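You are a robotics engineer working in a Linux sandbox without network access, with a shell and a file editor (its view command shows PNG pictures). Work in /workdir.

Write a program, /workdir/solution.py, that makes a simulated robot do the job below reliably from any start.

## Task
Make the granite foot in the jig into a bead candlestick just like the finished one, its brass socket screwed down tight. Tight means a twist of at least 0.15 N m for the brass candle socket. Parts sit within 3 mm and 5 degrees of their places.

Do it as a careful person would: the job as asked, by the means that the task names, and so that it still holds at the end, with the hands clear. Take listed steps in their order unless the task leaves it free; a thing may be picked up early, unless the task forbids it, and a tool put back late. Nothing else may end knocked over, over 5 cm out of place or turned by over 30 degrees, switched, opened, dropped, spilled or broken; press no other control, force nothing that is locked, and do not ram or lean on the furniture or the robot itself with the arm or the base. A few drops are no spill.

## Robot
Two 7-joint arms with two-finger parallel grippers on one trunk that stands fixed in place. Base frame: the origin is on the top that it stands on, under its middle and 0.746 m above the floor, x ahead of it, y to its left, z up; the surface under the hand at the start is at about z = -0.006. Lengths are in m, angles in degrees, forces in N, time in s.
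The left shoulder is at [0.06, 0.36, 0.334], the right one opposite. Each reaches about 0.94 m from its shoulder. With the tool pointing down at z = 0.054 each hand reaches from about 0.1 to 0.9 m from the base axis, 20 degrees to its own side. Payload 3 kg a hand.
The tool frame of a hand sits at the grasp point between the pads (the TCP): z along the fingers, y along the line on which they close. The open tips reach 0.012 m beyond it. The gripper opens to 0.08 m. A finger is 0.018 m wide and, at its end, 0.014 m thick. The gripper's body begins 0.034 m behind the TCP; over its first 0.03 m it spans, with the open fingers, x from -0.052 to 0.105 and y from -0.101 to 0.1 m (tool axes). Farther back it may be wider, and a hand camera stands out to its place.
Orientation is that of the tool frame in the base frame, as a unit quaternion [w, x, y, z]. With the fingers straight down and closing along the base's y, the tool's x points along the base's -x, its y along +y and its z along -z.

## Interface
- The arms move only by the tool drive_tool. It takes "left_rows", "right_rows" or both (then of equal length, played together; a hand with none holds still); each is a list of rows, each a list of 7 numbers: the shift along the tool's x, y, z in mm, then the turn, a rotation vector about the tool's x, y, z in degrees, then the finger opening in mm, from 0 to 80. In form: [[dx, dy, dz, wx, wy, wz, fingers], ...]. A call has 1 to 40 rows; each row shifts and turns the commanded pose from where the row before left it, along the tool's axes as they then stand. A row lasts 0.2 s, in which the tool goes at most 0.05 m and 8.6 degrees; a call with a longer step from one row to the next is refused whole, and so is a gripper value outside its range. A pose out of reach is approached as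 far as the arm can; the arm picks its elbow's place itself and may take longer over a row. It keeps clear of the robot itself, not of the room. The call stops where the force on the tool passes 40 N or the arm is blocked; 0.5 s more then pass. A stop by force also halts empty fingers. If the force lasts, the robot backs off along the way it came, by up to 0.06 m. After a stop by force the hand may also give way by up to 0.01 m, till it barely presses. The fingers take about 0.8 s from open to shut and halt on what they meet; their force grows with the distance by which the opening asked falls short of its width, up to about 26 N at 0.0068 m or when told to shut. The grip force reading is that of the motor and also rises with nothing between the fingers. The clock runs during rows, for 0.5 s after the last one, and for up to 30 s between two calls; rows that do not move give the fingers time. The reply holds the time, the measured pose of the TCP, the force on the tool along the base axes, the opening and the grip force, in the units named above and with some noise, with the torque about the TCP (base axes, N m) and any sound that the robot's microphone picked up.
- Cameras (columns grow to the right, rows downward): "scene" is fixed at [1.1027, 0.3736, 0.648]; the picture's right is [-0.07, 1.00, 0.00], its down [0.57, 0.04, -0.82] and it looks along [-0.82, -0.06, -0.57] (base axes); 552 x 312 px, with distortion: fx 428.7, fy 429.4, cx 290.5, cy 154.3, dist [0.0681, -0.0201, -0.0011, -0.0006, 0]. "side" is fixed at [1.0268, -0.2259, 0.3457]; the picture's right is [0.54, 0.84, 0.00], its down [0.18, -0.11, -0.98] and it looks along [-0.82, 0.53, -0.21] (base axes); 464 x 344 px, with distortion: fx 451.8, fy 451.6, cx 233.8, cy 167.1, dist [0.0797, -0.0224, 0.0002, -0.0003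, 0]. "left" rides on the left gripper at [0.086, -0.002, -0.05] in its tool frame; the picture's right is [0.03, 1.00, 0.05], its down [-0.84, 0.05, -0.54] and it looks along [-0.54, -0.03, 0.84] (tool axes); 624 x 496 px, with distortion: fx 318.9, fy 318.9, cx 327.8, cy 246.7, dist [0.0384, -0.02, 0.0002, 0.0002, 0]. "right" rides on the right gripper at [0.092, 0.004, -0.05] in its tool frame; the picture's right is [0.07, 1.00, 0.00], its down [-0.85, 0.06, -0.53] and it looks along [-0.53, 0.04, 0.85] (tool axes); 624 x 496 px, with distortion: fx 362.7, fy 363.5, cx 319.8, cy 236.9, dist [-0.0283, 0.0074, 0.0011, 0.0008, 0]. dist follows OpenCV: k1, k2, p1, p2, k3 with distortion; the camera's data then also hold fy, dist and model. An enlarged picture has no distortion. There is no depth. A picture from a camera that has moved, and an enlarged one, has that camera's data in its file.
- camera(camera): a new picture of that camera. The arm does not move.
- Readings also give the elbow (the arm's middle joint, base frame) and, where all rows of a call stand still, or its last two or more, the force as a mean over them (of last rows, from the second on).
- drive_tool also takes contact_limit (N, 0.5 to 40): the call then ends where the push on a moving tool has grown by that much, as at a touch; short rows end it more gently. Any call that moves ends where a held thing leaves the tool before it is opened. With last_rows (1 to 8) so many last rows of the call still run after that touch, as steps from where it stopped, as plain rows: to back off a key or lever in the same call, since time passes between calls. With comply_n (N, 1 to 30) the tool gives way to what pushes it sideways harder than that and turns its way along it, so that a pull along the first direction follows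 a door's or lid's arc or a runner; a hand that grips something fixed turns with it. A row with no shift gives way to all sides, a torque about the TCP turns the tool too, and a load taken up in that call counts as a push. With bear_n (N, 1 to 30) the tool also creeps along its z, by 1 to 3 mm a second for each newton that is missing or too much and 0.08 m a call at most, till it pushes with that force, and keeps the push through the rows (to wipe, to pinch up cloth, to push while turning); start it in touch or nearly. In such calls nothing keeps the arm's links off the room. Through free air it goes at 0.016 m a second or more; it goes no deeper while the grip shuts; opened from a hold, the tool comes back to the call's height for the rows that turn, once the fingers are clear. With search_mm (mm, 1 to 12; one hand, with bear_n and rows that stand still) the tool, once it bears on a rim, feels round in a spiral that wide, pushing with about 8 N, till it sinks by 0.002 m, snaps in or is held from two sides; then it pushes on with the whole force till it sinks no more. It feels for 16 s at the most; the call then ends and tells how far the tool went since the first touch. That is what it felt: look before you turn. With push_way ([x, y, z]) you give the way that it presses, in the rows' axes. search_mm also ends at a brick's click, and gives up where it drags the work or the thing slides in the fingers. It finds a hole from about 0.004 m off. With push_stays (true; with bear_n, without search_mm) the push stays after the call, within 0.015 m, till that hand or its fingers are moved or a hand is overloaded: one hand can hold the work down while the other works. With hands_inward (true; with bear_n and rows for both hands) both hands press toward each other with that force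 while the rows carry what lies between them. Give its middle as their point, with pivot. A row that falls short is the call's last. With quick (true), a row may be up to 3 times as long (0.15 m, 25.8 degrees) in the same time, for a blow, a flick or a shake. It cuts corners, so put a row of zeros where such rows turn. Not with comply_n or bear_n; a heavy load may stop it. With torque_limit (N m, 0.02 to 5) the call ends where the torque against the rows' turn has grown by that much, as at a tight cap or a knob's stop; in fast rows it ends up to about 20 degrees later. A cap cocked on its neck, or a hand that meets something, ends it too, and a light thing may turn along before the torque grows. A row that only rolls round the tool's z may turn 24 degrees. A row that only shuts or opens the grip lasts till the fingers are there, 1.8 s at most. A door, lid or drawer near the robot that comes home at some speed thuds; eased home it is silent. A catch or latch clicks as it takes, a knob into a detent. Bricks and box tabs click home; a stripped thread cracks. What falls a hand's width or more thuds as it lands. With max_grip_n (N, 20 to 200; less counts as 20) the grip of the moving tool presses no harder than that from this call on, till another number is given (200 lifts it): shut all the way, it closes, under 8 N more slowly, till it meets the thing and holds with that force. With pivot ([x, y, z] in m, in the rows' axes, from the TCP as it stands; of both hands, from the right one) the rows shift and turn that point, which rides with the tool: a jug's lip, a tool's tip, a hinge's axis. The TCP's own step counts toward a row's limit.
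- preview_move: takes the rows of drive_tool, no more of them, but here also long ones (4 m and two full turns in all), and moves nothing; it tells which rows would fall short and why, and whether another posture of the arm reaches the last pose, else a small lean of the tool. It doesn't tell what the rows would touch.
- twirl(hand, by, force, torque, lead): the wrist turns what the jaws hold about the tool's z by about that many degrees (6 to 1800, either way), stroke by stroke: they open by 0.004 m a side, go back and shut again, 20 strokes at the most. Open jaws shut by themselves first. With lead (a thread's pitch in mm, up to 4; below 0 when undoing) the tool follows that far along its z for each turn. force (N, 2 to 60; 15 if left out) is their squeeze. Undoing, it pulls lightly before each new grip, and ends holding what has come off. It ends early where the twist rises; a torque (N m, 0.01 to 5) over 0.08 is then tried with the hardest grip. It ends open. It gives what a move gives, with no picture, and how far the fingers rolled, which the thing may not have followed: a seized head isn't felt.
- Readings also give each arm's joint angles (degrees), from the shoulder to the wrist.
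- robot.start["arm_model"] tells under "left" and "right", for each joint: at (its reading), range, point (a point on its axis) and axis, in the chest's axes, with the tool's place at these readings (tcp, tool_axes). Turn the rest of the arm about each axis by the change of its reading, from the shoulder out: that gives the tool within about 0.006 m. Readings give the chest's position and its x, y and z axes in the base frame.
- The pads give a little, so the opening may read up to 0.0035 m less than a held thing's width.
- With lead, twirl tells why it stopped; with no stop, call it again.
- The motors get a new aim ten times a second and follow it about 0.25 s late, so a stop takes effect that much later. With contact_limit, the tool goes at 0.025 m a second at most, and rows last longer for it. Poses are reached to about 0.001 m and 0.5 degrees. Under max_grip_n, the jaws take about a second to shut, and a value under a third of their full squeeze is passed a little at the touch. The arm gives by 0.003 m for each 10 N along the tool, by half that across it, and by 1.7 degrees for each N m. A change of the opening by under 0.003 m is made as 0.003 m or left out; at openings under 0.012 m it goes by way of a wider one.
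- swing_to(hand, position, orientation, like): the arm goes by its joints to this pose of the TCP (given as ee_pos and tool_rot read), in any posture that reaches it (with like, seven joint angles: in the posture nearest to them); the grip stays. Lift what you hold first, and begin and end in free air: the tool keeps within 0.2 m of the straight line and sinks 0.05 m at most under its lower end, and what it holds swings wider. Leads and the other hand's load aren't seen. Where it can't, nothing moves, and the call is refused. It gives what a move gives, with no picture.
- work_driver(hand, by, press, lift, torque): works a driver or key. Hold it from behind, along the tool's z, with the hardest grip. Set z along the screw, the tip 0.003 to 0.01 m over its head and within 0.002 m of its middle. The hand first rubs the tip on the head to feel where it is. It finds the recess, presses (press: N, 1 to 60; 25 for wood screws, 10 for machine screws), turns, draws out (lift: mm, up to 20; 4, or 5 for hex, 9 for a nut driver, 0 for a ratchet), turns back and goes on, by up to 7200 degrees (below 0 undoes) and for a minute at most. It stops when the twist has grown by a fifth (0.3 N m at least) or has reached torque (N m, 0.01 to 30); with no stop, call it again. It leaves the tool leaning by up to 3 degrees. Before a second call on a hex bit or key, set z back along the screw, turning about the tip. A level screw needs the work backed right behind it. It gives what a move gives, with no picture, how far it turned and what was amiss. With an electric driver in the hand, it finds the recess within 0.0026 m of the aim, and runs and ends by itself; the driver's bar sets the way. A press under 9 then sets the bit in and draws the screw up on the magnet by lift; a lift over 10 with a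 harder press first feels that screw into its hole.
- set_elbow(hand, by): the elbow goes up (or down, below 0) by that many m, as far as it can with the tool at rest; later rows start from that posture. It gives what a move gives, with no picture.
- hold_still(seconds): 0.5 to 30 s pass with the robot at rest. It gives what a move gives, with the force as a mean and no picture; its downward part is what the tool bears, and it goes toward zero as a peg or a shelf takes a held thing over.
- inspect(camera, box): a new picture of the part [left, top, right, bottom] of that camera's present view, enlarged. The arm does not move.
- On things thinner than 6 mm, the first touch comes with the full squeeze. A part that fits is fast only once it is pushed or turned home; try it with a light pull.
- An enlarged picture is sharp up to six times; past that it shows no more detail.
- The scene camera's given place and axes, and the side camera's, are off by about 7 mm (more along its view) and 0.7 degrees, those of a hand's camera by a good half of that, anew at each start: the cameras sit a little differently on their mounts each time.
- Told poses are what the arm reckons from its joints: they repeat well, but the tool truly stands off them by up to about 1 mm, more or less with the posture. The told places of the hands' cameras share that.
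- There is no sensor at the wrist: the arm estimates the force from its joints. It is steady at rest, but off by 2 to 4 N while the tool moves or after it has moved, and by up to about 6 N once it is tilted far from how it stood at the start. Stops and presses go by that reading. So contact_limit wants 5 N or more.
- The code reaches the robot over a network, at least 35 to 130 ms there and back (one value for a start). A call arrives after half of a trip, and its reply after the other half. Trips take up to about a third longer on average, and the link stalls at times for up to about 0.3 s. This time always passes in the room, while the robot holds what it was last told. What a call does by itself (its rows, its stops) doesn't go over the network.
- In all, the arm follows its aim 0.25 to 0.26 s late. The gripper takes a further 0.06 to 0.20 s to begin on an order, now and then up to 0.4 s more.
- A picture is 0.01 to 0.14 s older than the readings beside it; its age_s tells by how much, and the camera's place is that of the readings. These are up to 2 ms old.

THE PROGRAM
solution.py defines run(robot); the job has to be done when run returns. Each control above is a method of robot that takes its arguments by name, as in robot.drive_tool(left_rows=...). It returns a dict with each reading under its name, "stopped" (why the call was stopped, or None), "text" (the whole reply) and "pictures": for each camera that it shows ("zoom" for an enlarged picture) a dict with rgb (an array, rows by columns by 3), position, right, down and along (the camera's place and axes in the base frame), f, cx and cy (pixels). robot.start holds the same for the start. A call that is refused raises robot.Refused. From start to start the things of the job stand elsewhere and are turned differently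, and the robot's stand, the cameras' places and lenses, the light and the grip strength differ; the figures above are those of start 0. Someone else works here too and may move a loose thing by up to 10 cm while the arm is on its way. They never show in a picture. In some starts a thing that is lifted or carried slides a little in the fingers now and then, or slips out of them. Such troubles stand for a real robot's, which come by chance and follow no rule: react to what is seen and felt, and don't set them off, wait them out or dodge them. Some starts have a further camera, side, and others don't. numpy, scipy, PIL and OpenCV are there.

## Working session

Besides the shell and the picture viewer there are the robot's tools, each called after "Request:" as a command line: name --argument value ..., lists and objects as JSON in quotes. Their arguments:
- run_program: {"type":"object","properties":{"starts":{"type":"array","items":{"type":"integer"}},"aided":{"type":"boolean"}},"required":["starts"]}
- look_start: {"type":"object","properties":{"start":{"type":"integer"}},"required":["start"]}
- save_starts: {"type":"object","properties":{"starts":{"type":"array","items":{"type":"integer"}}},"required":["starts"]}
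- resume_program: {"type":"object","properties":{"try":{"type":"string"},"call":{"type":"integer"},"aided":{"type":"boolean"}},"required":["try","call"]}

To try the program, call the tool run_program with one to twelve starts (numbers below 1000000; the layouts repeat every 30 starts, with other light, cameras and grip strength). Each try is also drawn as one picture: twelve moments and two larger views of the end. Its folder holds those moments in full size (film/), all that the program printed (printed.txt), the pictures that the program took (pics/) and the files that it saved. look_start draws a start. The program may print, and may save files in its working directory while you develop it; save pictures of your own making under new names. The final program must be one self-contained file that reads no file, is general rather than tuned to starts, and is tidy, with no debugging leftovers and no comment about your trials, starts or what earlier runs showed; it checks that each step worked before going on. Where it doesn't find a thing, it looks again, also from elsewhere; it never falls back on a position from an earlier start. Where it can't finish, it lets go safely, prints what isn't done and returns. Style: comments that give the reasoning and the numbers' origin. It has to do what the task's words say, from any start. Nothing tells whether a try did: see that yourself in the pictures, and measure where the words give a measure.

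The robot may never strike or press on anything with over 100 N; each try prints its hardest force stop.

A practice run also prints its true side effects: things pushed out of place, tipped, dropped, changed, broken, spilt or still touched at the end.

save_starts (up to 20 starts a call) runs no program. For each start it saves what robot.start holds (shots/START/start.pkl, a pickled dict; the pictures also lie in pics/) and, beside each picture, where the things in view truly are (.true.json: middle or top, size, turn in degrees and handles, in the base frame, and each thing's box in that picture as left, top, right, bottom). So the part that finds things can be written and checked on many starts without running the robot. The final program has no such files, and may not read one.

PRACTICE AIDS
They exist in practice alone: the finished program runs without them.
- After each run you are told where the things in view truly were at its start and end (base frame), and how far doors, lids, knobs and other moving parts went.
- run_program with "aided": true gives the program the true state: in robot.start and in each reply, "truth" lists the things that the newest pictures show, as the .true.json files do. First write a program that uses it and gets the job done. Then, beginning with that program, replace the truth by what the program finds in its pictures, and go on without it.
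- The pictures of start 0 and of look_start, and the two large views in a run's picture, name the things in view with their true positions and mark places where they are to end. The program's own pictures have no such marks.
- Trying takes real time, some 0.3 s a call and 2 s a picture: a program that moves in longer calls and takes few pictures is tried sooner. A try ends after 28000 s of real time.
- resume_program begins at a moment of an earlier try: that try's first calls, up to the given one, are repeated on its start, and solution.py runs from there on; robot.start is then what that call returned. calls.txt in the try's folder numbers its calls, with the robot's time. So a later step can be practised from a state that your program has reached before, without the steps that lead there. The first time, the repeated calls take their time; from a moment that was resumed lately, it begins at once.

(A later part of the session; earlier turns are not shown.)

```bash
cd /workdir && cat src/40_rig.py; cat dev/screwtest.py; cat build.sh; cat dev/full.py
```

```text
# ---------------------------------------------------------------------------
# Driving the robot
# ---------------------------------------------------------------------------

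OPEN = 0.08
GRIP_N = 20             # the lightest grip there is; it holds every part
NO_LIMIT = 200          # lifts that limit
TOUCH_N = 7             # just over the error of the force reading on a moving arm
RESTING = np.array([-110, -20, 0, 125, 0, 75, -45.0])   # hand high up, behind its own side
LOOK_DOWN = 33          # the tool's tilt at which its camera looks straight down

# Edges of one finger pad that its camera sees, as (x, y beyond the pad's face, z) in mm.
PAD_EDGES = MM * np.array([
    [(8.7, 9.3, -4.4), (8.7, 9.3, 7.0)], [(8.7, 0.8, -5.4), (8.7, 8.3, -5.4)], [(8.7, -0.2, -4.9), (8.7, -0.2, 0.6)],
    [(8.2, -0.2, -5.4), (3.3, -0.2, -5.4)], [(-8.2, -0.2, -5.4), (-3.3, -0.2, -5.4)],
    [(-8.7, 0.3, -5.4), (-8.7, 6.8, -5.4)], [(7.3, 0.8, 11.0), (7.3, 8.3, 11.0)], [(8.2, -0.2, 1.1), (3.3, -0.2, 1.1)],
    [(8.2, -0.2, 5.7), (3.3, -0.2, 5.7)], [(-8.7, -0.2, -4.9), (-8.7, -0.2, 0.6)]])


def cover_fingers(view, position, rotation, width):
    pad = grid_points([-9.2, 9.2], [-0.7, 14.5], [-6, 11.3])
    shank = np.vstack([grid_points([-9.2, 9.2], [9, 16], [-5]), grid_points([-11, 11], [6, 28], [-34])])
    for corners, side in itertools.product((pad, shank), (-1, 1)):
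        view.cover(position + (corners * MM + [0, width / 2, 0]) * [1, side, 1] @ rotation.T)


@dataclass
class Option:
    """One way to do a step: the arm gets to the first pose and goes on through the others by rows.
    Where that pose is too hemmed in for a swing, the hand comes down to it from a height above."""
    room: Surroundings
    poses: list
    cost: float = 0.0
    detail: object = None
    above: float = 0.0
    joints: np.ndarray = None   # where the swing ends

    @property
    def hand(self):
        return self.room.hand

    def whole_way(self):
        position, rotation = self.poses[0]
        return line(position + self.above * UP, position, rotation)[:-1] * (self.above > 0) + self.poses


def line(first, last, rotation):
    """Poses along a straight way, near enough together for the clearance checks."""
    count = int(np.linalg.norm(last - first) / 0.02) + 2
    return [(position, rotation) for position in np.linspace(first, last, count)]


def strain(hand, joints):
    """Cost of postures near a joint's end, near a singularity or twisted out of the usual."""
    near_end = np.maximum(1 - np.minimum(joints - JOINT_LOW, JOINT_HIGH - joints) / 20, 0)
    weakest = np.linalg.svd(jacobians(link_frames(hand, joints)), compute_uv=False)[:, -1]
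    return (4 * (near_end ** 2).sum(1) + 4 * np.maximum(1 - weakest / 0.07, 0) ** 2
            + (np.abs(joints[:, 2]) + 0.5 * np.abs(joints[:, 4])) / 120 + (joints[:, 2] / 75) ** 2)


def tightness(gap):
    return 4 * np.maximum(1 - gap / 0.015, 0) ** 2


class Rig:
    """The robot with its newest readings, its cameras' corrections and safe moves."""

    def __init__(self, robot):
        self.robot = robot
        self.reading = robot.start
        self.opening = {hand: OPEN for hand in HANDS}
        self.mount_error = {hand: np.zeros(6) for hand in HANDS}
        self.rng = np.random.default_rng(0)
        self.mounted = {}       # each hand's camera in its tool frame
        for hand in HANDS:
            position, rotation = self.pose(hand)
            view = self.mounted[hand] = View(robot.camera(camera=hand)["pictures"][hand])
            view.eye, view.axes = (view.eye - position) @ rotation, view.axes @ rotation

    def pose(self, hand):
        w, x, y, z = self.reading[f"{hand}_tool_rot"]
        return np.array(self.reading[f"{hand}_ee_pos"], float), Rotation.from_quat([x, y, z, w]).as_matrix()

    def joints(self, hand):
        return np.array(self.reading[f"{hand}_joint angles"], float)

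    def width(self, hand):
        return self.reading[f"{hand}_width"]

    def holds(self, hand):
        return self.width(hand) > 0.008 and self.reading[f"{hand}_gripper_force"] > GRIP_N / 4

    def call(self, control, **arguments):
        """Run a control that moves the robot. Returns why it was stopped, or None."""
        holding = [hand for hand in HANDS if self.holds(hand)]
        try:
            self.reading = getattr(self.robot, control)(**arguments)
        except self.robot.Refused as refusal:
            raise Setback(f"{control} was refused: {refusal}") from None
        if any(self.opening[hand] == 0 and not self.holds(hand) for hand in holding):
            raise Slipped
        return self.reading["stopped"]

    # Straight moves

    def rows(self, hand, poses, speed):
        rows = []
        position, rotation = self.pose(hand)
        for goal, goal_rotation in poses:
            twist = Rotation.from_matrix(rotation.T @ goal_rotation).as_rotvec(degrees=True)
            count = int(max(np.linalg.norm(goal - position) / (0.2 * speed), np.linalg.norm(twist) / 8)) + 1
            for _ in range(count):
                rows.append([*(goal - position) @ rotation / count / MM, *twist / count, self.opening[hand] / MM])
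                rotation = rotation @ Rotation.from_rotvec(twist / count, degrees=True).as_matrix()
            position = goal
        return {f"{hand}_rows": np.array(rows).tolist()}

    def can_follow(self, room, poses):
        """Whether rows get through these poses from the posture that the arm really has now."""
        track, _ = follow(room.hand, self.joints(room.hand), poses)
        try:
            preview = self.robot.preview_move(**self.rows(room.hand, poses, 1.0))
        except self.robot.Refused:
            return False
        return "fall short" not in preview["text"] and room.link_gap(track[0]).min() > 2 * MM - ELBOW_DOUBT

    def move(self, hand, position, rotation, speed=0.05):
        """A straight move through free air."""
        if stopped := self.call("drive_tool", **self.rows(hand, [(position, rotation)], speed)):
            raise Setback(f"the {hand} hand was stopped: {stopped}")
        if np.linalg.norm(self.pose(hand)[0] - position) > 4 * MM:
            raise Setback(f"the {hand} hand fell short of its aim")

    def feel(self, hand, position, rotation, force=TOUCH_N):
        """A slow straight move that ends at a touch. Returns the distance that was left."""
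        self.call("drive_tool", contact_limit=force, **self.rows(hand, [(position, rotation)], 0.025))
        return np.linalg.norm(self.pose(hand)[0] - position)

    def roll_to(self, hand, position, rotation):
        """Roll about the fingers' own direction, for which rows may be three times as long."""
        now, turned = self.pose(hand)
        roll = Rotation.from_matrix(turned.T @ rotation).as_rotvec(degrees=True)[2]
        count = int(abs(roll) / 23) + 1
        self.call("drive_tool", **{f"{hand}_rows": [[0, 0, 0, 0, 0, roll / count, self.opening[hand] / MM]] * count})
        self.move(hand, position, rotation)

    def fingers(self, hand, opening, limit=GRIP_N):
        self.opening[hand] = min(opening, OPEN)
        self.call("drive_tool", max_grip_n=limit, **{f"{hand}_rows": [[0] * 6 + [float(self.opening[hand] / MM)]] * 2})

    # Swings

    def weigh(self, option, afresh):
        """Check an option in ever dearer stages. Each yields it with its cost so far; the last with its posture."""
        yield option
        hand, room, (position, rotation) = option.hand, option.room, option.poses[0]
        heights = (0, 0.04, 0.08, 0.12, 0.16) if len(option.poses) > 1 else (0,)
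        if room.hand_gap(option.poses) < 2 * MM:
            return
        for above in heights:
            if room.hand_gap([(position + above * UP, rotation)], OWN_GAP) > 0.012:
                break
        else:
            return
        poses = replace(option, above=above).whole_way()
        gap = room.hand_gap(poses)
        if gap < 2 * MM:
            return
        yield (option := replace(option, above=above, cost=option.cost + tightness(gap) + 5 * above))

        joints = postures_for(hand, *poses[0])
        if not len(joints):
            return
        costs = option.cost + strain(hand, joints) + (0 if afresh else joint_distance(joints, self.joints(hand)) / 150)
        yield replace(option, cost=costs.min())

        order = np.argsort(costs)[::2]
        order = order[room.link_gap(joints[order]) > 2 * MM][:12]
        if not len(order):
            return
        track, through = follow(hand, joints[order], poses)
        gaps = room.link_gap(track.reshape(-1, 7)).reshape(len(order), -1).min(1)
        costs = costs[order] + tightness(gaps) + np.maximum(strain(hand, track[:, -1]) - strain(hand, track[:, 0]), 0)
        costs[~through | (gaps < 2 * MM)] = np.inf
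        if np.isfinite(costs.min()):
            yield replace(option, cost=costs.min(), joints=joints[order[costs.argmin()]])

    def workable(self, options, afresh=False):
        """The options that the arm can follow without touching anything, best first, with their postures.
        The way from the present posture counts too, unless the options are weighed afresh for later.
        A stage only adds cost, so an option's next stage can wait till it is the cheapest."""
        stages = heapq.merge(*(self.weigh(option, afresh) for option in options), key=lambda option: option.cost)
        return (option for option in stages if option.joints is not None)

    def travel(self, room, goal):
        """Swing along a free way. A leg that is refused or ends in another posture is shunned from then on."""
        hand, shunned = room.hand, []
        while len(shunned) < 4 and all(joint_distance(posture, goal) > 1 for posture in shunned):
            way = find_way(room, self.joints(hand), goal, shunned, self.rng)
            missed = next((posture for posture in short_legs(hand, way) if not self.swing(hand, posture)), None)
            if missed is None:
                return
            shunned.append(missed)
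        raise Setback(f"the {hand} arm would not swing there")

    def swing(self, hand, joints):
        """Returns whether the arm got to this posture."""
        tool = link_frames(hand, joints)[0, 6]
        quaternion = np.roll(Rotation.from_matrix(tool[:3, :3]).as_quat(), 1)
        try:
            stopped = self.call("swing_to", hand=hand, position=tool[:3, 3].tolist(),
                                orientation=quaternion.tolist(), like=joints.tolist())
        except Setback:
            return False
        if stopped:
            raise Setback(f"the {hand} arm was stopped on its way: {stopped}")
        return joint_distance(self.joints(hand), joints) < ALIKE

    # Pictures

    def enlarged(self, hand, low, high):
        """Only enlarged pictures are used: they are sharper and truer in colour than plain ones."""
        box = [int(value) for value in (*low, *high)]
        view = View(self.robot.inspect(camera=hand, box=box)["pictures"]["zoom"], self.mount_error[hand])
        cover_fingers(view, *self.pose(hand), self.width(hand))
        return view

    def close_up(self, hand, point, reach):
        """An enlarged picture of what lies within reach of a point."""
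        position, rotation = self.pose(hand)
        camera, point = self.mounted[hand], (point - position) @ rotation
        corners = camera.project(point + reach * np.vstack([camera.axes, -camera.axes]))
        share = np.clip((np.ptp(corners, axis=0) / camera.size).max(), 1 / 6, 0.9)      # sharp up to six times
        low = np.clip(camera.project(point) - share * camera.size / 2, 0, (1 - share) * camera.size)
        return self.enlarged(hand, low, low + share * camera.size)

    def quarters(self, hand):
        """The whole field of view as four overlapping enlargements."""
        size = self.mounted[hand].size
        return [self.enlarged(hand, corner * size, (corner + 0.56) * size)
                for corner in np.array(list(itertools.product((0, 0.44), repeat=2)))]

    def viewpoint(self, hand, target, distance, yaw, tilt):
        """The pose with this yaw and tilt whose camera has the target in the middle of its picture."""
        camera, rotation = self.mounted[hand], tool_rotation(yaw, tilt)
        return target - rotation @ (camera.eye + distance * camera.axes[2]), rotation

    def calibrate(self, hand, before, after):
        """The told pose of a hand camera is off by more than a bead's bore forgives.

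        The finger pads, at known places close by, show how it is shifted. How it is tilted
        shows far off: before and after are pictures from one place with the hand turned round."""
        edges = {}
        for opening in (0.024, 0.05, OPEN):
            self.fingers(hand, opening)
            position, rotation = self.pose(hand)
            for side in (-1, 1):
                lines = position + (PAD_EDGES + [0, self.width(hand) / 2, 0]) * [1, side, 1] @ rotation.T
                edges[self.close_up(hand, lines[1].mean(0), 0.018)] = (
                    np.linspace(lines[:, 0], lines[:, 1], 8).reshape(-1, 3),
                    np.tile(unit(lines[:, 1] - lines[:, 0]), (8, 1)))

        def fit_pads(first):
            def place(x, points, view):
                shift, rotation = (first + x)[:3], Rotation.from_rotvec((first + x)[3:]).as_matrix()
                return view.eye + ((points - view.eye) @ view.axes.T - shift) @ rotation @ view.axes

            def model(x, view):
                in_picture = view.holds(view.project(place(x, edges[view][0], view)))
                return [values[in_picture] for values in edges[view]]

            spread = [4 * MM] * 3 + [1e-8, 1e-8, 0.01]
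            x, found = fit_edges(edges, model, place, spread, narrowing(0.6 * MM, 0.07 * MM))
            return first + x, found

        shifts = shifts_within(0.5 * MM, 12 * MM, 6 * MM) * [1, 1, 3]      # it is off most along its view
        scores = sum(agreement(view, points, outline_in(view, points, tangents)[1], -shifts @ view.axes, 3.0).mean(1)
                     for view, (points, tangents) in edges.items())
        error, found = max((fit_pads(np.r_[shift, 0, 0, 0]) for shift in shifts[np.argsort(-scores)[:12:3]]),
                           key=lambda fit: fit[1])
        marks = [(pair, common_features(*pair)) for pair in itertools.product(before, after)]
        if found < SEEN or sum(pixels.shape[1] for _, pixels in marks) < 20:
            raise Setback(f"the {hand} camera shows too little to be checked")

        def tilted(tilt):
            """The error with this tilt, taken about the pads so that they stay where they are seen."""
            return error + np.r_[np.cross([*tilt, 0], self.mounted[hand].axes @ self.mounted[hand].eye), tilt, 0]

        def mismatch(tilt):
            for view in before + after:
                view.correct(tilted(tilt))
            return np.vstack([a.on_level(pixels[0], 0) - b.on_level(pixels[1], 0) for (a, b), pixels in marks]).ravel()

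        tilt = least_squares(mismatch, [0, 0], loss="soft_l1", f_scale=0.3 * MM, gtol=None).x
        self.mount_error[hand] = fit_pads(tilted(tilt))[0]

def from_truth(robot,foot,top,yaw,sample):
    B=Builder(spy(robot)); b=B.bench; b.scale=sc=(top[1]-top[0])/0.1573; b.table=top[0]-PLATE_HEIGHT*sc
    b.post=Body('post',POST,at_height(foot,top[1]-POST.height*sc/2),UP,sc); b.jig_yaw=yaw
    b.sample=Body('sample',CROWN,np.array(sample),UP,1); b.middle,b.patches=b.post.middle,[(b.post.middle,WORK_RADIUS)]
    for n in 'teal cream red yellow blue pan socket'.split(): b.stack.append(B.seated(n))
    for h in HANDS: B.rig.opening[h]=B.rig.width(h) if B.rig.width(h)<.08 else .08
    return B
def run(robot):
    B=from_truth(robot,(0.2905,0.421),(0.003,0.1605),-91,(0.55,0.485,0.16)); rig,b=B.rig,B.bench
    socket=b.stack[-1]; opening,grip=2*socket.radius+FINGER_ROOM,socket.at(1)-9*MM*UP
    o=b.go(B.screw_options(grip,opening),'screw'); hand,stroke,R=o.hand,o.detail,o.poses[0][1]
    print(TRACE[-1])
    rig.fingers(hand,opening); print('left',rig.feel(hand,grip,R))
    tq=lambda:rig.reading[hand+'_ft_torque'][2]
    for k in range(34):
        N=20 if k<29 else 26
        rig.fingers(hand,0,N); t0=tq(); w=rig.width(hand); g=rig.reading[hand+'_gripper_force']
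        if k<19: grip=grip-stroke/360*PITCH*MM*UP
        st=rig.call('drive_tool',**rig.rows(hand,[(grip,turn(UP,-(stroke if k<26 or k%2 else 20))@R)],0.05)); t1=tq(); snd=rig.reading.get('heard')
        m=[]
        if k>15:
          for _ in range(2): rig.call('hold_still',seconds=0.5); m.append(tq())
        txt=rig.reading['text']; F1=np.array(rig.reading[hand+'_wrist_force'])
        rig.fingers(hand,opening); t2=tq(); F2=np.array(rig.reading[hand+'_wrist_force'])
        if k>15: rig.call('hold_still',seconds=0.5)
        t3=tq()
        rig.move(hand,grip,R)
        z=''
        if k%4==1 and k>15: rig.close_up(hand,socket.middle,0.03); z=NOWTR['socket']['centre'],NOWTR['socket']['yaw']
        if k>15: print(k,'g%.0f'%g,'STOP' if st else '',t0,'|',t1,m,'|',t2,t3,(F1-F2).round(),z,snd or '')
    print(txt[-250:]); b.leave(); B.finish(); dump()
#!/bin/bash
cd /workdir
if [ -z "$1" ]; then cat src/*.py > solution.py; else cat src/*.py dev/debug.py dev/$1.py > solution.py; fi
python -c "import solution" && (python -m pyflakes solution.py 2>/dev/null | head -20; wc -l solution.py)
after(Bench,'measure_foot',lambda r,s:tr('foot scale %.3f table %.4f yaw %d'%(s.scale,s.table,s.jig_yaw),NOWTR.get('foot')))
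after(Bench,'read_candlestick',lambda r,s,*a:tr('sample',[b.name+'+-'[int(b.axis[2]<0)] for b in r]))
after(Bench,'scan',lambda r,s,*a:tr('scan',r[0]))
after(Bench,'note_clutter',lambda r,s,*a:tr('clutter',len(s.clutter)))
after(Builder,'add',lambda r,s,n:tr('== added',n))
after(globals(),'colour_match',lambda r,v,b:callers(1,3) in ('scan','candidates','confirm') or tr('   colour',b.name,'%.2f'%r))
_run=run
def run(robot):
    t0=time.time()
    try: _run(spy(robot))
    except Exception: traceback.print_exc()
    dump(); print('real',round(time.time()-t0),'cpu',round(time.process_time()),now())
STEPS=10
```

```bash
cd /workdir && cat src/50_bench.py; cat dev/debug.py
```

```text
# ---------------------------------------------------------------------------
# The bench: what stands where, and looking to find out
# ---------------------------------------------------------------------------

SURVEY_HEIGHT = 0.56    # from here a hand camera shows about a metre of the table
NEAR_HEIGHT = 0.43      # the lowest at which the hand passes over everything
WORK_RADIUS = 0.49      # round the jig; the job's things stand within it, other jobs' beyond
NO_BALLS = np.zeros((0, 4))
ANY_PART = np.array([(0, 0, 0.0045, 0.031)])    # a ball round whichever part is between the pads


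def other(hand):
    return HANDS[hand == "left"]


class Bench:
    def __init__(self, rig):
        self.rig = rig
        scene = View(rig.robot.camera(camera="scene")["pictures"]["scene"])
        aim = scene.on_level(scene.middle, 0)       # the scene camera is aimed roughly at the work
        self.middle = np.clip(aim, [0.25, -0.55, 0], [0.45, 0.55, 0])
        self.patches = []           # nothing is surveyed yet, so the arms stay high
        self.table = 0.0
        self.scale = 1.0
        self.post = None            # the collar and rod of the foot in the jig
        self.jig_yaw = 0.0
        self.sample = None          # the pan and socket of the finished candlestick
        self.loose = {}             # parts on the table, as last seen
        self.clutter = NO_BALLS     # other things near the part last looked for
        self.stack = []             # parts on the rod
        self.hand = None            # the hand at work
        self.way_out = []           # the places by which it gets free again

    # Getting about

    def plate(self):
        return Block(self.post.middle, self.table + PLATE_HEIGHT * self.scale,
                     half=(PLATE_HALF * self.scale,) * 2, yaw=self.jig_yaw)

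    def candlestick_blocks(self):
        if not self.patches:
            return []
        foot, sample = self.post.at(0), self.sample
        slab, cleat = SLAB_HALF * self.scale, CLEAT_REACH * self.scale
        blocks = [Block(foot, foot[2], half=(slab, slab), yaw=self.jig_yaw),
                  *(Block(foot, foot[2] - 0.005, half=(cleat, 0.7 * slab), yaw=self.jig_yaw + more) for more in (0, 90)),
                  Block(foot, self.post.at(1)[2], THREAD.radius),
                  Block(sample.middle, self.table + 0.025, 0.055), Block(sample.middle, sample.at(1)[2] + 0.005, 0.023),
                  Block(sample.middle, sample.middle[2], 0.036, bottom=sample.at(0)[2] - 0.005)]
        return blocks + [self.block_round(body) for body in self.stack]

    @staticmethod
    def block_round(body):
        upright = abs(body.axis[2]) > 0.95
        half_height = body.height / 2 if upright else body.radius
        top, bottom = body.middle[2] + half_height, body.middle[2] - half_height
        if upright:
            return Block(body.middle, top, body.radius, bottom=bottom)
        yaw = np.degrees(np.arctan2(body.axis[1], body.axis[0]))
        return Block(body.middle, top, 0.004, (body.height / 2 - 0.003, body.radius - 0.004), yaw, bottom)

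    def blocks(self, without=None):
        if not self.patches:
            return []
        parts = [self.block_round(body) for name, body in self.loose.items() if name != without]
        return self.candlestick_blocks() + [self.plate()] + parts

    def room(self, hand, tool=None, without=None, clutter=NO_BALLS, other_joints=RESTING):
        """The surroundings of one arm; as a rule the other one rests meanwhile."""
        frames = link_frames(other(hand), other_joints)
        links = LINK_BALLS[other(hand)] + [np.array([(0, 0, -0.07, 0.125)])]
        balls = np.vstack([TRUNK_BALLS, clutter, *(carried(frames[:, i], link)[0] for i, link in enumerate(links))])
        return Surroundings(hand, hand_balls(OPEN) if tool is None else tool, self.blocks(without),
                            balls, self.table, self.patches)

    def travel(self, hand, joints):
        tool = np.vstack([hand_balls(self.rig.width(hand)), ANY_PART if self.rig.holds(hand) else NO_BALLS])
        self.rig.travel(self.room(hand, tool, other_joints=self.rig.joints(other(hand))), joints)

    def rest(self, hand):
        if np.abs(self.rig.joints(hand) - RESTING).max() > 15:
            self.travel(hand, RESTING)

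    def go(self, options, purpose):
        """Get to the first pose of the best option that turns out to be reachable."""
        self.leave()
        reason, failed = "no posture is clear", []
        untried = (option for option in self.rig.workable(options)
                   if all(joint_distance(option.joints, joints) > ALIKE for joints in failed))
        for option in itertools.islice(untried, 8):
            try:
                self.rest(other(option.hand))
                self.travel(option.hand, option.joints)
                if len(option.poses) == 1 or self.rig.can_follow(option.room, option.whole_way()[1:]):
                    break
                reason = "the arm would not get through"
            except Setback as setback:
                reason = setback
            failed.append(option.joints)
        else:
            raise Setback(f"could not get into place to {purpose}: {reason}")
        self.hand, (position, rotation) = option.hand, option.poses[0]
        self.way_out = [position, position + option.above * UP]
        if option.above and self.rig.feel(option.hand, position, rotation) > 3 * MM:
            raise Setback(f"the hand touched something on its way to {purpose}")
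        return option

    def leave(self):
        """Back up the way the hand came, till it is free to swing."""
        while self.way_out:
            (position, rotation), goal = self.rig.pose(self.hand), self.way_out.pop(0)
            try:
                if goal[2] > position[2] + 2 * MM:
                    self.rig.move(self.hand, goal, rotation, speed=0.035)
            except Slipped:     # that ends a move early
                self.way_out.insert(0, goal)
                raise

    # Looking

    def look_down(self, point, height, hands=HANDS, yaws=range(0, 360, 30), leeway=(0, 0.08, 0.16, 0.3)):
        """Put a camera over a point, or as near as it gets. Returns the hand and its yaw."""
        rooms = [self.room(hand) for hand in hands]
        for away in leeway:
            places = [at_height(point + away * heading(way), 0) for way in range(0, 360 if away else 1, 60)]
            options = [Option(room, [self.rig.viewpoint(room.hand, place, height, yaw, LOOK_DOWN)],
                              self.sight_cost(point, place + height * UP), yaw)
                       for room in rooms for place in places for yaw in yaws]
            with contextlib.suppress(Setback):
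                option = self.go(options, "look down")
                return option.hand, option.detail
        raise Setback("no camera gets over the place to be looked at")

    def from_two_sides(self, point, distance, slope=45, yaws=range(0, 360, 15)):
        """Aim a camera down this slope at a point from one side, then from another. Yields the hand each time.
        A little chance in the choice makes a second try look from elsewhere."""
        for _ in range(2):
            options = []
            for room, yaw, further in itertools.product(map(self.room, HANDS), yaws, (0, 0.08, 0.18)):
                pose = self.rig.viewpoint(room.hand, point, distance + further, yaw, LOOK_DOWN - 90 + slope)
                options.append(Option(room, [pose], 12 * further + self.sight_cost(point, pose[0]) + self.rig.rng.random(), yaw))
            option = self.go(options, "look from the side")
            yield option.hand
            yaws = [option.detail + side * more for side in (-1, 1) for more in range(60, 136, 15)]

    def sight_cost(self, point, eye):
        """High where the trunk or the sample stands in the line of sight."""
        line = np.array(ball_row(point + 0.06 * unit(eye - point), eye, 0.025, 15))
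        blocks = TRUNK_BLOCKS + [block for block in self.candlestick_blocks() if apart(block.middle, point) > 0.03]
        return 10 * (min(ball_gap(line, TRUNK_BALLS), *(block.gap(line).min() for block in blocks)) < 0)

    def lookouts(self):
        """Places to look down from, nearest to the work first; together they show all that is in reach."""
        places = [*grid_points([0.2, 0.55], np.arange(-0.7, 0.71, 0.35), [0]),
                  *grid_points([-0.1], [-0.65, -0.18, 0.18, 0.65], [0])]
        return sorted(places, key=lambda place: apart(place, self.middle))

    # The first survey

    def check_cameras(self):
        """Calibrate both hand cameras over the work. Returns the pictures taken for it."""
        for hand in HANDS:
            position, rotation = self.rig.pose(hand)
            self.rig.move(hand, at_height(position, max(position[2], Surroundings.UNSEEN_HEIGHT + 0.05)), rotation)
        views = []
        for hand in sorted(HANDS, key=lambda hand: -apart(SHOULDER[hand], self.middle)):
            for share in (0, 0.3, 0.6, 1):      # failing that, ever nearer to where this arm works at ease
                point = self.middle + share * (SHOULDER[hand] * [1, 0.5, 0] + [0.35, 0, 0] - self.middle)
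                with contextlib.suppress(Setback):
                    _, yaw = self.look_down(point, SURVEY_HEIGHT, [hand], leeway=[0])
                    before = self.rig.quarters(hand)
                    self.look_down(point, SURVEY_HEIGHT, [hand], range(yaw + 120, yaw + 241, 30), leeway=[0])
                    after = self.rig.quarters(hand)
                    self.rig.calibrate(hand, before, after)
                    views += before + after
                    break
            else:
                raise Setback(f"the {hand} camera could not be checked")
        return views

    def find_candlesticks(self, views):
        """Find the bare foot and the finished candlestick; both stand on speckled slabs."""
        tried = []
        for lookout in self.lookouts():
            for place in granite_places(views):
                known = [body.middle for body in (self.post, self.sample) if body]
                if (len(known) < 2 and all(apart(place, p) > 0.08 for p in known)
                        and sum(apart(place, p) < 0.04 for p in tried) < 2):
                    tried.append(place)
                    with contextlib.suppress(Setback):
                        self.examine(place)
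            if self.post and self.sample:
                self.middle, self.patches = self.post.middle, [(self.post.middle, WORK_RADIUS)]
                return
            views = self.rig.quarters(self.look_down(lookout, SURVEY_HEIGHT)[0])
        raise Setback("did not find " + ("the finished candlestick" if self.post else "the foot in its jig"))

    def examine(self, place):
        """See whether a slab carries a bare rod, or a pan and a socket. The sample may be stouter or slimmer."""
        base, top = at_height(place, PLATE_HEIGHT + SLAB_HEIGHT), at_height(place, PAN_LEVEL + 0.014)
        low, high = zip(*[[self.rig.close_up(hand, point, 0.055) for point in (base, top)]
                          for hand in self.from_two_sides((base + top) / 2, 0.4)])
        crowns = [Body("sample", CROWN.stretched(factor), top, UP, 1.0) for factor in (0.91, 1, 1.1)]
        crown, finished = locate(high, crowns, 2 * MM, shifts_within(2 * MM, 0.028, 0.022), 8, grow=0.05)
        post, bare = locate_post(low, high, base, 0.026)
        if bare > max(finished, SEEN):
            self.post = post
        elif finished > SEEN:
            self.sample = crown

    def measure_foot(self):
        """From close by, the heights of collar and rod tip give the parts' scale and the table's height."""
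        base, tip = self.post.at(0), self.post.at(1)
        low, high, wide = zip(*[[self.rig.close_up(hand, *aim) for aim in ((base, 0.025), (tip, 0.025), (base, 0.09))]
                                for hand in self.from_two_sides(self.post.middle, 0.24)])
        post, found = locate_post(low, high, base, 0.008)
        if found < SEEN:
            raise Setback("the rod and its collar are not seen clearly")
        self.post, self.scale = post, post.scale
        self.table = post.at(0)[2] - (SLAB_HEIGHT + PLATE_HEIGHT) * post.scale
        squares = (at_height(post.middle, self.plate().top), PLATE_HALF), (post.at(0), SLAB_HALF)
        self.jig_yaw = max(range(0, 90, 2), key=lambda yaw: sum(
            support(wide, lambda view: square_outline(middle, half * post.scale, yaw), np.zeros((1, 3)), 3 * MM)[0]
            for middle, half in squares))

    def read_candlestick(self, crown, level):
        """From low down, so that the pan does not hide the top bead."""
        middle = at_height(crown.middle, level + 0.09)
        views = [self.rig.close_up(hand, middle, 0.075) for hand in self.from_two_sides(middle, 0.28, slope=27)]
        return read_beads(views, crown, level)

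    # Loose parts

    def level_at(self, point):
        """Height of what a loose part lies on: the table or, if it rolled there, the jig's plate."""
        plate = self.plate()
        return plate.top if plate.gap(np.array([*at_height(point, self.table), 0])) < 0 else self.table

    def scan(self, hand, wanted, needed):
        """Look from above for the wanted part, and keep track of the others.
        Returns whether the needed share of its outline was found, and the pictures."""
        views, seen = self.rig.quarters(hand), False
        for view, block in itertools.product(views, self.candlestick_blocks() + TRUNK_BLOCKS):
            view.cover(block.corners())
        for name in SHAPES:
            known = self.loose.get(name)
            below = known and apart(known.middle, views[0].eye) < 0.25
            if name != wanted and (known and not below or name in [body.name for body in self.stack]):
                continue
            roughs = self.candidates(views, name)
            if below and name != wanted and any(apart(rough.middle, known.middle) < 0.01 for rough in roughs):
                body, found = known, SURE
            else:
                body, found = self.best_confirmed(hand, [known] * bool(below) + roughs[:5 if name == wanted else 2])
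            if found >= (needed if name == wanted else SURE):
                self.loose[name], seen = body, seen or name == wanted
                for view in views:      # so that it is not taken for another part as well
                    view.cover(body.outline(view)[0])
        return seen, views

    def best_confirmed(self, hand, roughs):
        best = None, 0.0
        for rough in roughs:
            best = max(best, self.confirm(hand, rough), key=lambda fit: fit[1])
            if best[1] > SURE + 0.05:
                break
        return best

    def candidates(self, views, name):
        """Rough poses that a part may have in pictures from above, likeliest first."""
        rated = []
        for view in views:
            for pixel in likely_pixels(view, name, self.scale):
                level = self.level_at(view.on_level(pixel, self.table + 0.015))
                guesses = list(resting_poses(name, self.scale, view, pixel, level, 20))
                score, body = next(matches([view], guesses, 1.5 * MM, shifts_within(1.5 * MM, 0.009)))
                rated.append((score * colour_match([view], body), body.middle, body))
        return [body for score, _, body in well_apart(rated, 0.02) if score > 0.12]

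    def confirm(self, hand, rough):
        """A part's exact pose from a close-up, and the share of its outline found; none if the colour is wrong."""
        view = self.rig.close_up(hand, rough.middle, max(rough.radius, rough.height / 2) + 0.016)
        guesses = resting_poses(rough.name, self.scale, view, view.project(rough.middle), self.level_at(rough.middle), 10)
        body, found = locate([view], list(guesses), MM, shifts_within(MM, 0.012), 8, shift=(5, 5, 0), lean=3, grow=0.005)
        in_sight = view.shows(body.outline(view)[0]).mean()
        return body, found * min(in_sight / 0.8, 1) * (colour_match([view], body) > RIGHT_COLOUR)

    def find(self, name):
        """Look for a part from straight above where it was last seen, then all round the work.
        A doubtful match will do only when a whole round has shown no clear one."""
        places = [None] * (name in self.loose) + [self.middle] + self.lookouts()
        for needed, place in itertools.product((SURE, SEEN), places):
            with contextlib.suppress(Setback):
                if place is None or self.scan(self.look_down(place, SURVEY_HEIGHT)[0], name, needed)[0]:
                    seen, views = self.scan(self.look_down(self.loose[name].middle, NEAR_HEIGHT)[0], name, needed)
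                    if seen or place is not None:
                        del self.patches[1:]
                        self.note_clutter(views, self.loose[name].middle)
                        return self.loose[name]
        raise Setback(f"did not find the {name} part")

    def note_clutter(self, views, middle):
        """Whatever near a part is darker than shade, or greener than wood as the sample's sign is,
        may be in the hand's way."""
        cells = at_height(middle, self.table + 0.015) + shifts_within(0.01, 0.18)
        odd = np.zeros(len(cells), bool)
        for view in views:
            for block in self.blocks() + BASE_PLATES:
                view.cover(replace(block, radius=block.radius + 0.008).corners())
            shown = view.shows(cells)
            red, green, blue = view.colours(cells[shown]).T + 5
            odd[shown] |= (red < 0.85 * green) | (red + green + blue < 0.35 * np.percentile(view.rgb.sum(2), 25))
        self.clutter = np.column_stack([cells[odd] + 0.012 * UP, np.full(odd.sum(), 0.01)])

# ---- dev only
import pickle, time, traceback, functools, sys
LOG=[]; TR={}; DBG={}; TRACE=[]; FITS=[]; NOWTR={}
np.set_printoptions(suppress=True,linewidth=200)
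def _kind(n): return {'enamel':'pan','brass':'socket','granite':'foot','finished':'sample','sample':'sign'}.get(n.split()[0],n.split()[0]) if any(w in n for w in ('clay bead','drip pan','candle','granite foot','sample sign')) else n
def callers(n=2,skip=2):
    f=sys._getframe(skip); names=[]
    while f:
        if f.f_code.co_name not in ('enlarged','close_up','<listcomp>','<genexpr>','wrapped','run','<module>','_run','<lambda>','inspect','keep') and f.f_code.co_filename.endswith('solution.py'): names.append(f.f_code.co_name)
        f=f.f_back
    return '<'.join(names[:n])
def _truth(rep):
    for t in rep.get('truth') or []: NOWTR[_kind(t['name'])]=t; TR.setdefault(t['name'],t)
def spy(robot):
    def keep(hand,rep):
        _truth(rep)
        p=dict(list(rep['pictures'].values())[0]); p['rgb']=cv2.imencode('.png',p['rgb'],[cv2.IMWRITE_PNG_COMPRESSION,1])[1] if not JPG else cv2.imencode('.jpg',p['rgb'],[cv2.IMWRITE_JPEG_QUALITY,95,cv2.IMWRITE_JPEG_SAMPLING_FACTOR,cv2.IMWRITE_JPEG_SAMPLING_FACTOR_444])[1]
        rig=DBG.get('rig'); rd=rig.reading if rig else robot.start
        LOG.append(dict(tag=callers(),pic=p,hand=hand,err=rig.mount_error[hand].copy() if rig else None,t=rd['t'],
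            truth=dict(NOWTR),reading={k:v for k,v in rd.items() if k.startswith(HANDS)}))
        return rep
    _truth(robot.start)
    class R:
        def __getattr__(s,k): return getattr(robot,k)
        def camera(s,camera): return keep(camera,robot.camera(camera=camera)) if camera in HANDS else robot.camera(camera=camera)
        def inspect(s,camera,box): return keep(camera,robot.inspect(camera=camera,box=box))
    return R()
JPG=True
def after(owner,name,fn):
    old=getattr(owner,name) if isinstance(owner,type) else owner[name]
    @functools.wraps(old)
    def wrapped(*a,**k):
        r=old(*a,**k)
        try: fn(r,*a,**k)
        except Exception as e: TRACE.append('HOOK ERROR %s %r'%(name,e))
        return r
    setattr(owner,name,wrapped) if isinstance(owner,type) else owner.__setitem__(name,wrapped)
def now(): return '%d/%d'%(DBG['rig'].reading['t'] if 'rig' in DBG else 0,len(LOG))
def tr(*a): TRACE.append(now()+' '+' '.join(map(str,a)))
def mm(v): return (np.asarray(v)*1000).round(1)
def vs(b):
    t=NOWTR.get({'thread':'foot','post':'foot','collar':'foot','crown':'socket'}.get(b.name,b.name))
    if not t: return ''
    if b.name in ('thread','post','sample','crown'): return 'err %s'%mm(b.at(1)-np.r_[t['centre'][:2],t['foot_top_z'][1]])
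    return 'err %s'%mm(b.middle-t['centre'])
def bs(b): return '%s at %s axis %s s %.3f %s'%(b.name,mm(b.middle),b.axis.round(2),b.scale,vs(b))
after(Rig,'__init__',lambda r,s,*a:DBG.update(rig=s))
after(Bench,'__init__',lambda r,s,*a:DBG.update(bench=s))
after(Builder,'__init__',lambda r,s,*a:DBG.update(builder=s))
after(Rig,'enlarged',lambda r,*a:setattr(r,'idx',len(LOG)-1))
after(Rig,'calibrate',lambda r,s,h,*a:tr('cal',h,mm(s.mount_error[h])))
def _fit(r,views,*a,**k):
    b,f=r; FITS.append(([getattr(v,'idx',-1) for v in views],b.name,b.shape.profile,b.middle.copy(),b.axis.copy(),b.scale,f)); tr('fit',callers(2,3),FITS[-1][0],'found %.2f'%f,bs(b))
after(globals(),'fit_body',_fit)
def _call(r,s,control,**k):
    _truth(s.reading); DBG['n']=DBG.get('n',0)+1
    h=k.get('hand') or next((h for h in HANDS if h+'_rows' in k),'left')
    if r or s.reading.get('heard') or control=='twirl' or 'contact_limit' in k or 'max_grip_n' in k or 'bear_n' in k:
        tr(' ',control,callers(2,3),'at',mm(s.pose(h)[0]),'w %.1f'%(s.width(h)*1000),'g',s.reading[h+'_gripper_force'],'F',s.reading[h+'_wrist_force'],(r or '')[:70],s.reading.get('heard') or '',s.reading.get('fingers rolled') or '',(s.reading['strokes'],s.joints(h)[6]) if 'strokes' in s.reading else '')
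after(Rig,'call',_call)
def _sw(r,s,h,j):
    if not r: tr('!! missed swing',h,j.round(),'now',s.joints(h).round())
after(Rig,'swing',_sw)
def _go(o,s,opts,purpose):
    R=o.poses[-1][1]
    tr('went',purpose,o.hand,'cost %.1f'%o.cost,'tilt %.0f'%np.degrees(np.arctan2(R[2,0],-R[2,2])),o.detail if not isinstance(o.detail,Body) else '',o.joints.round(),'gap %.1f'%(o.room.hand_gap(o.poses)*1e3),'above %.2f'%o.above if o.above else '')
after(Bench,'go',_go)
def _sb(s,m): Exception.__init__(s,m); tr('!!',callers(2,2),str(m)[:250])
Setback.__init__=_sb
def dump():
    pickle.dump(dict(log=LOG,truth=TR,fits=FITS),open('log.pkl','wb')); open('trace.txt','w').write('\n'.join(TRACE)+'\n')
```

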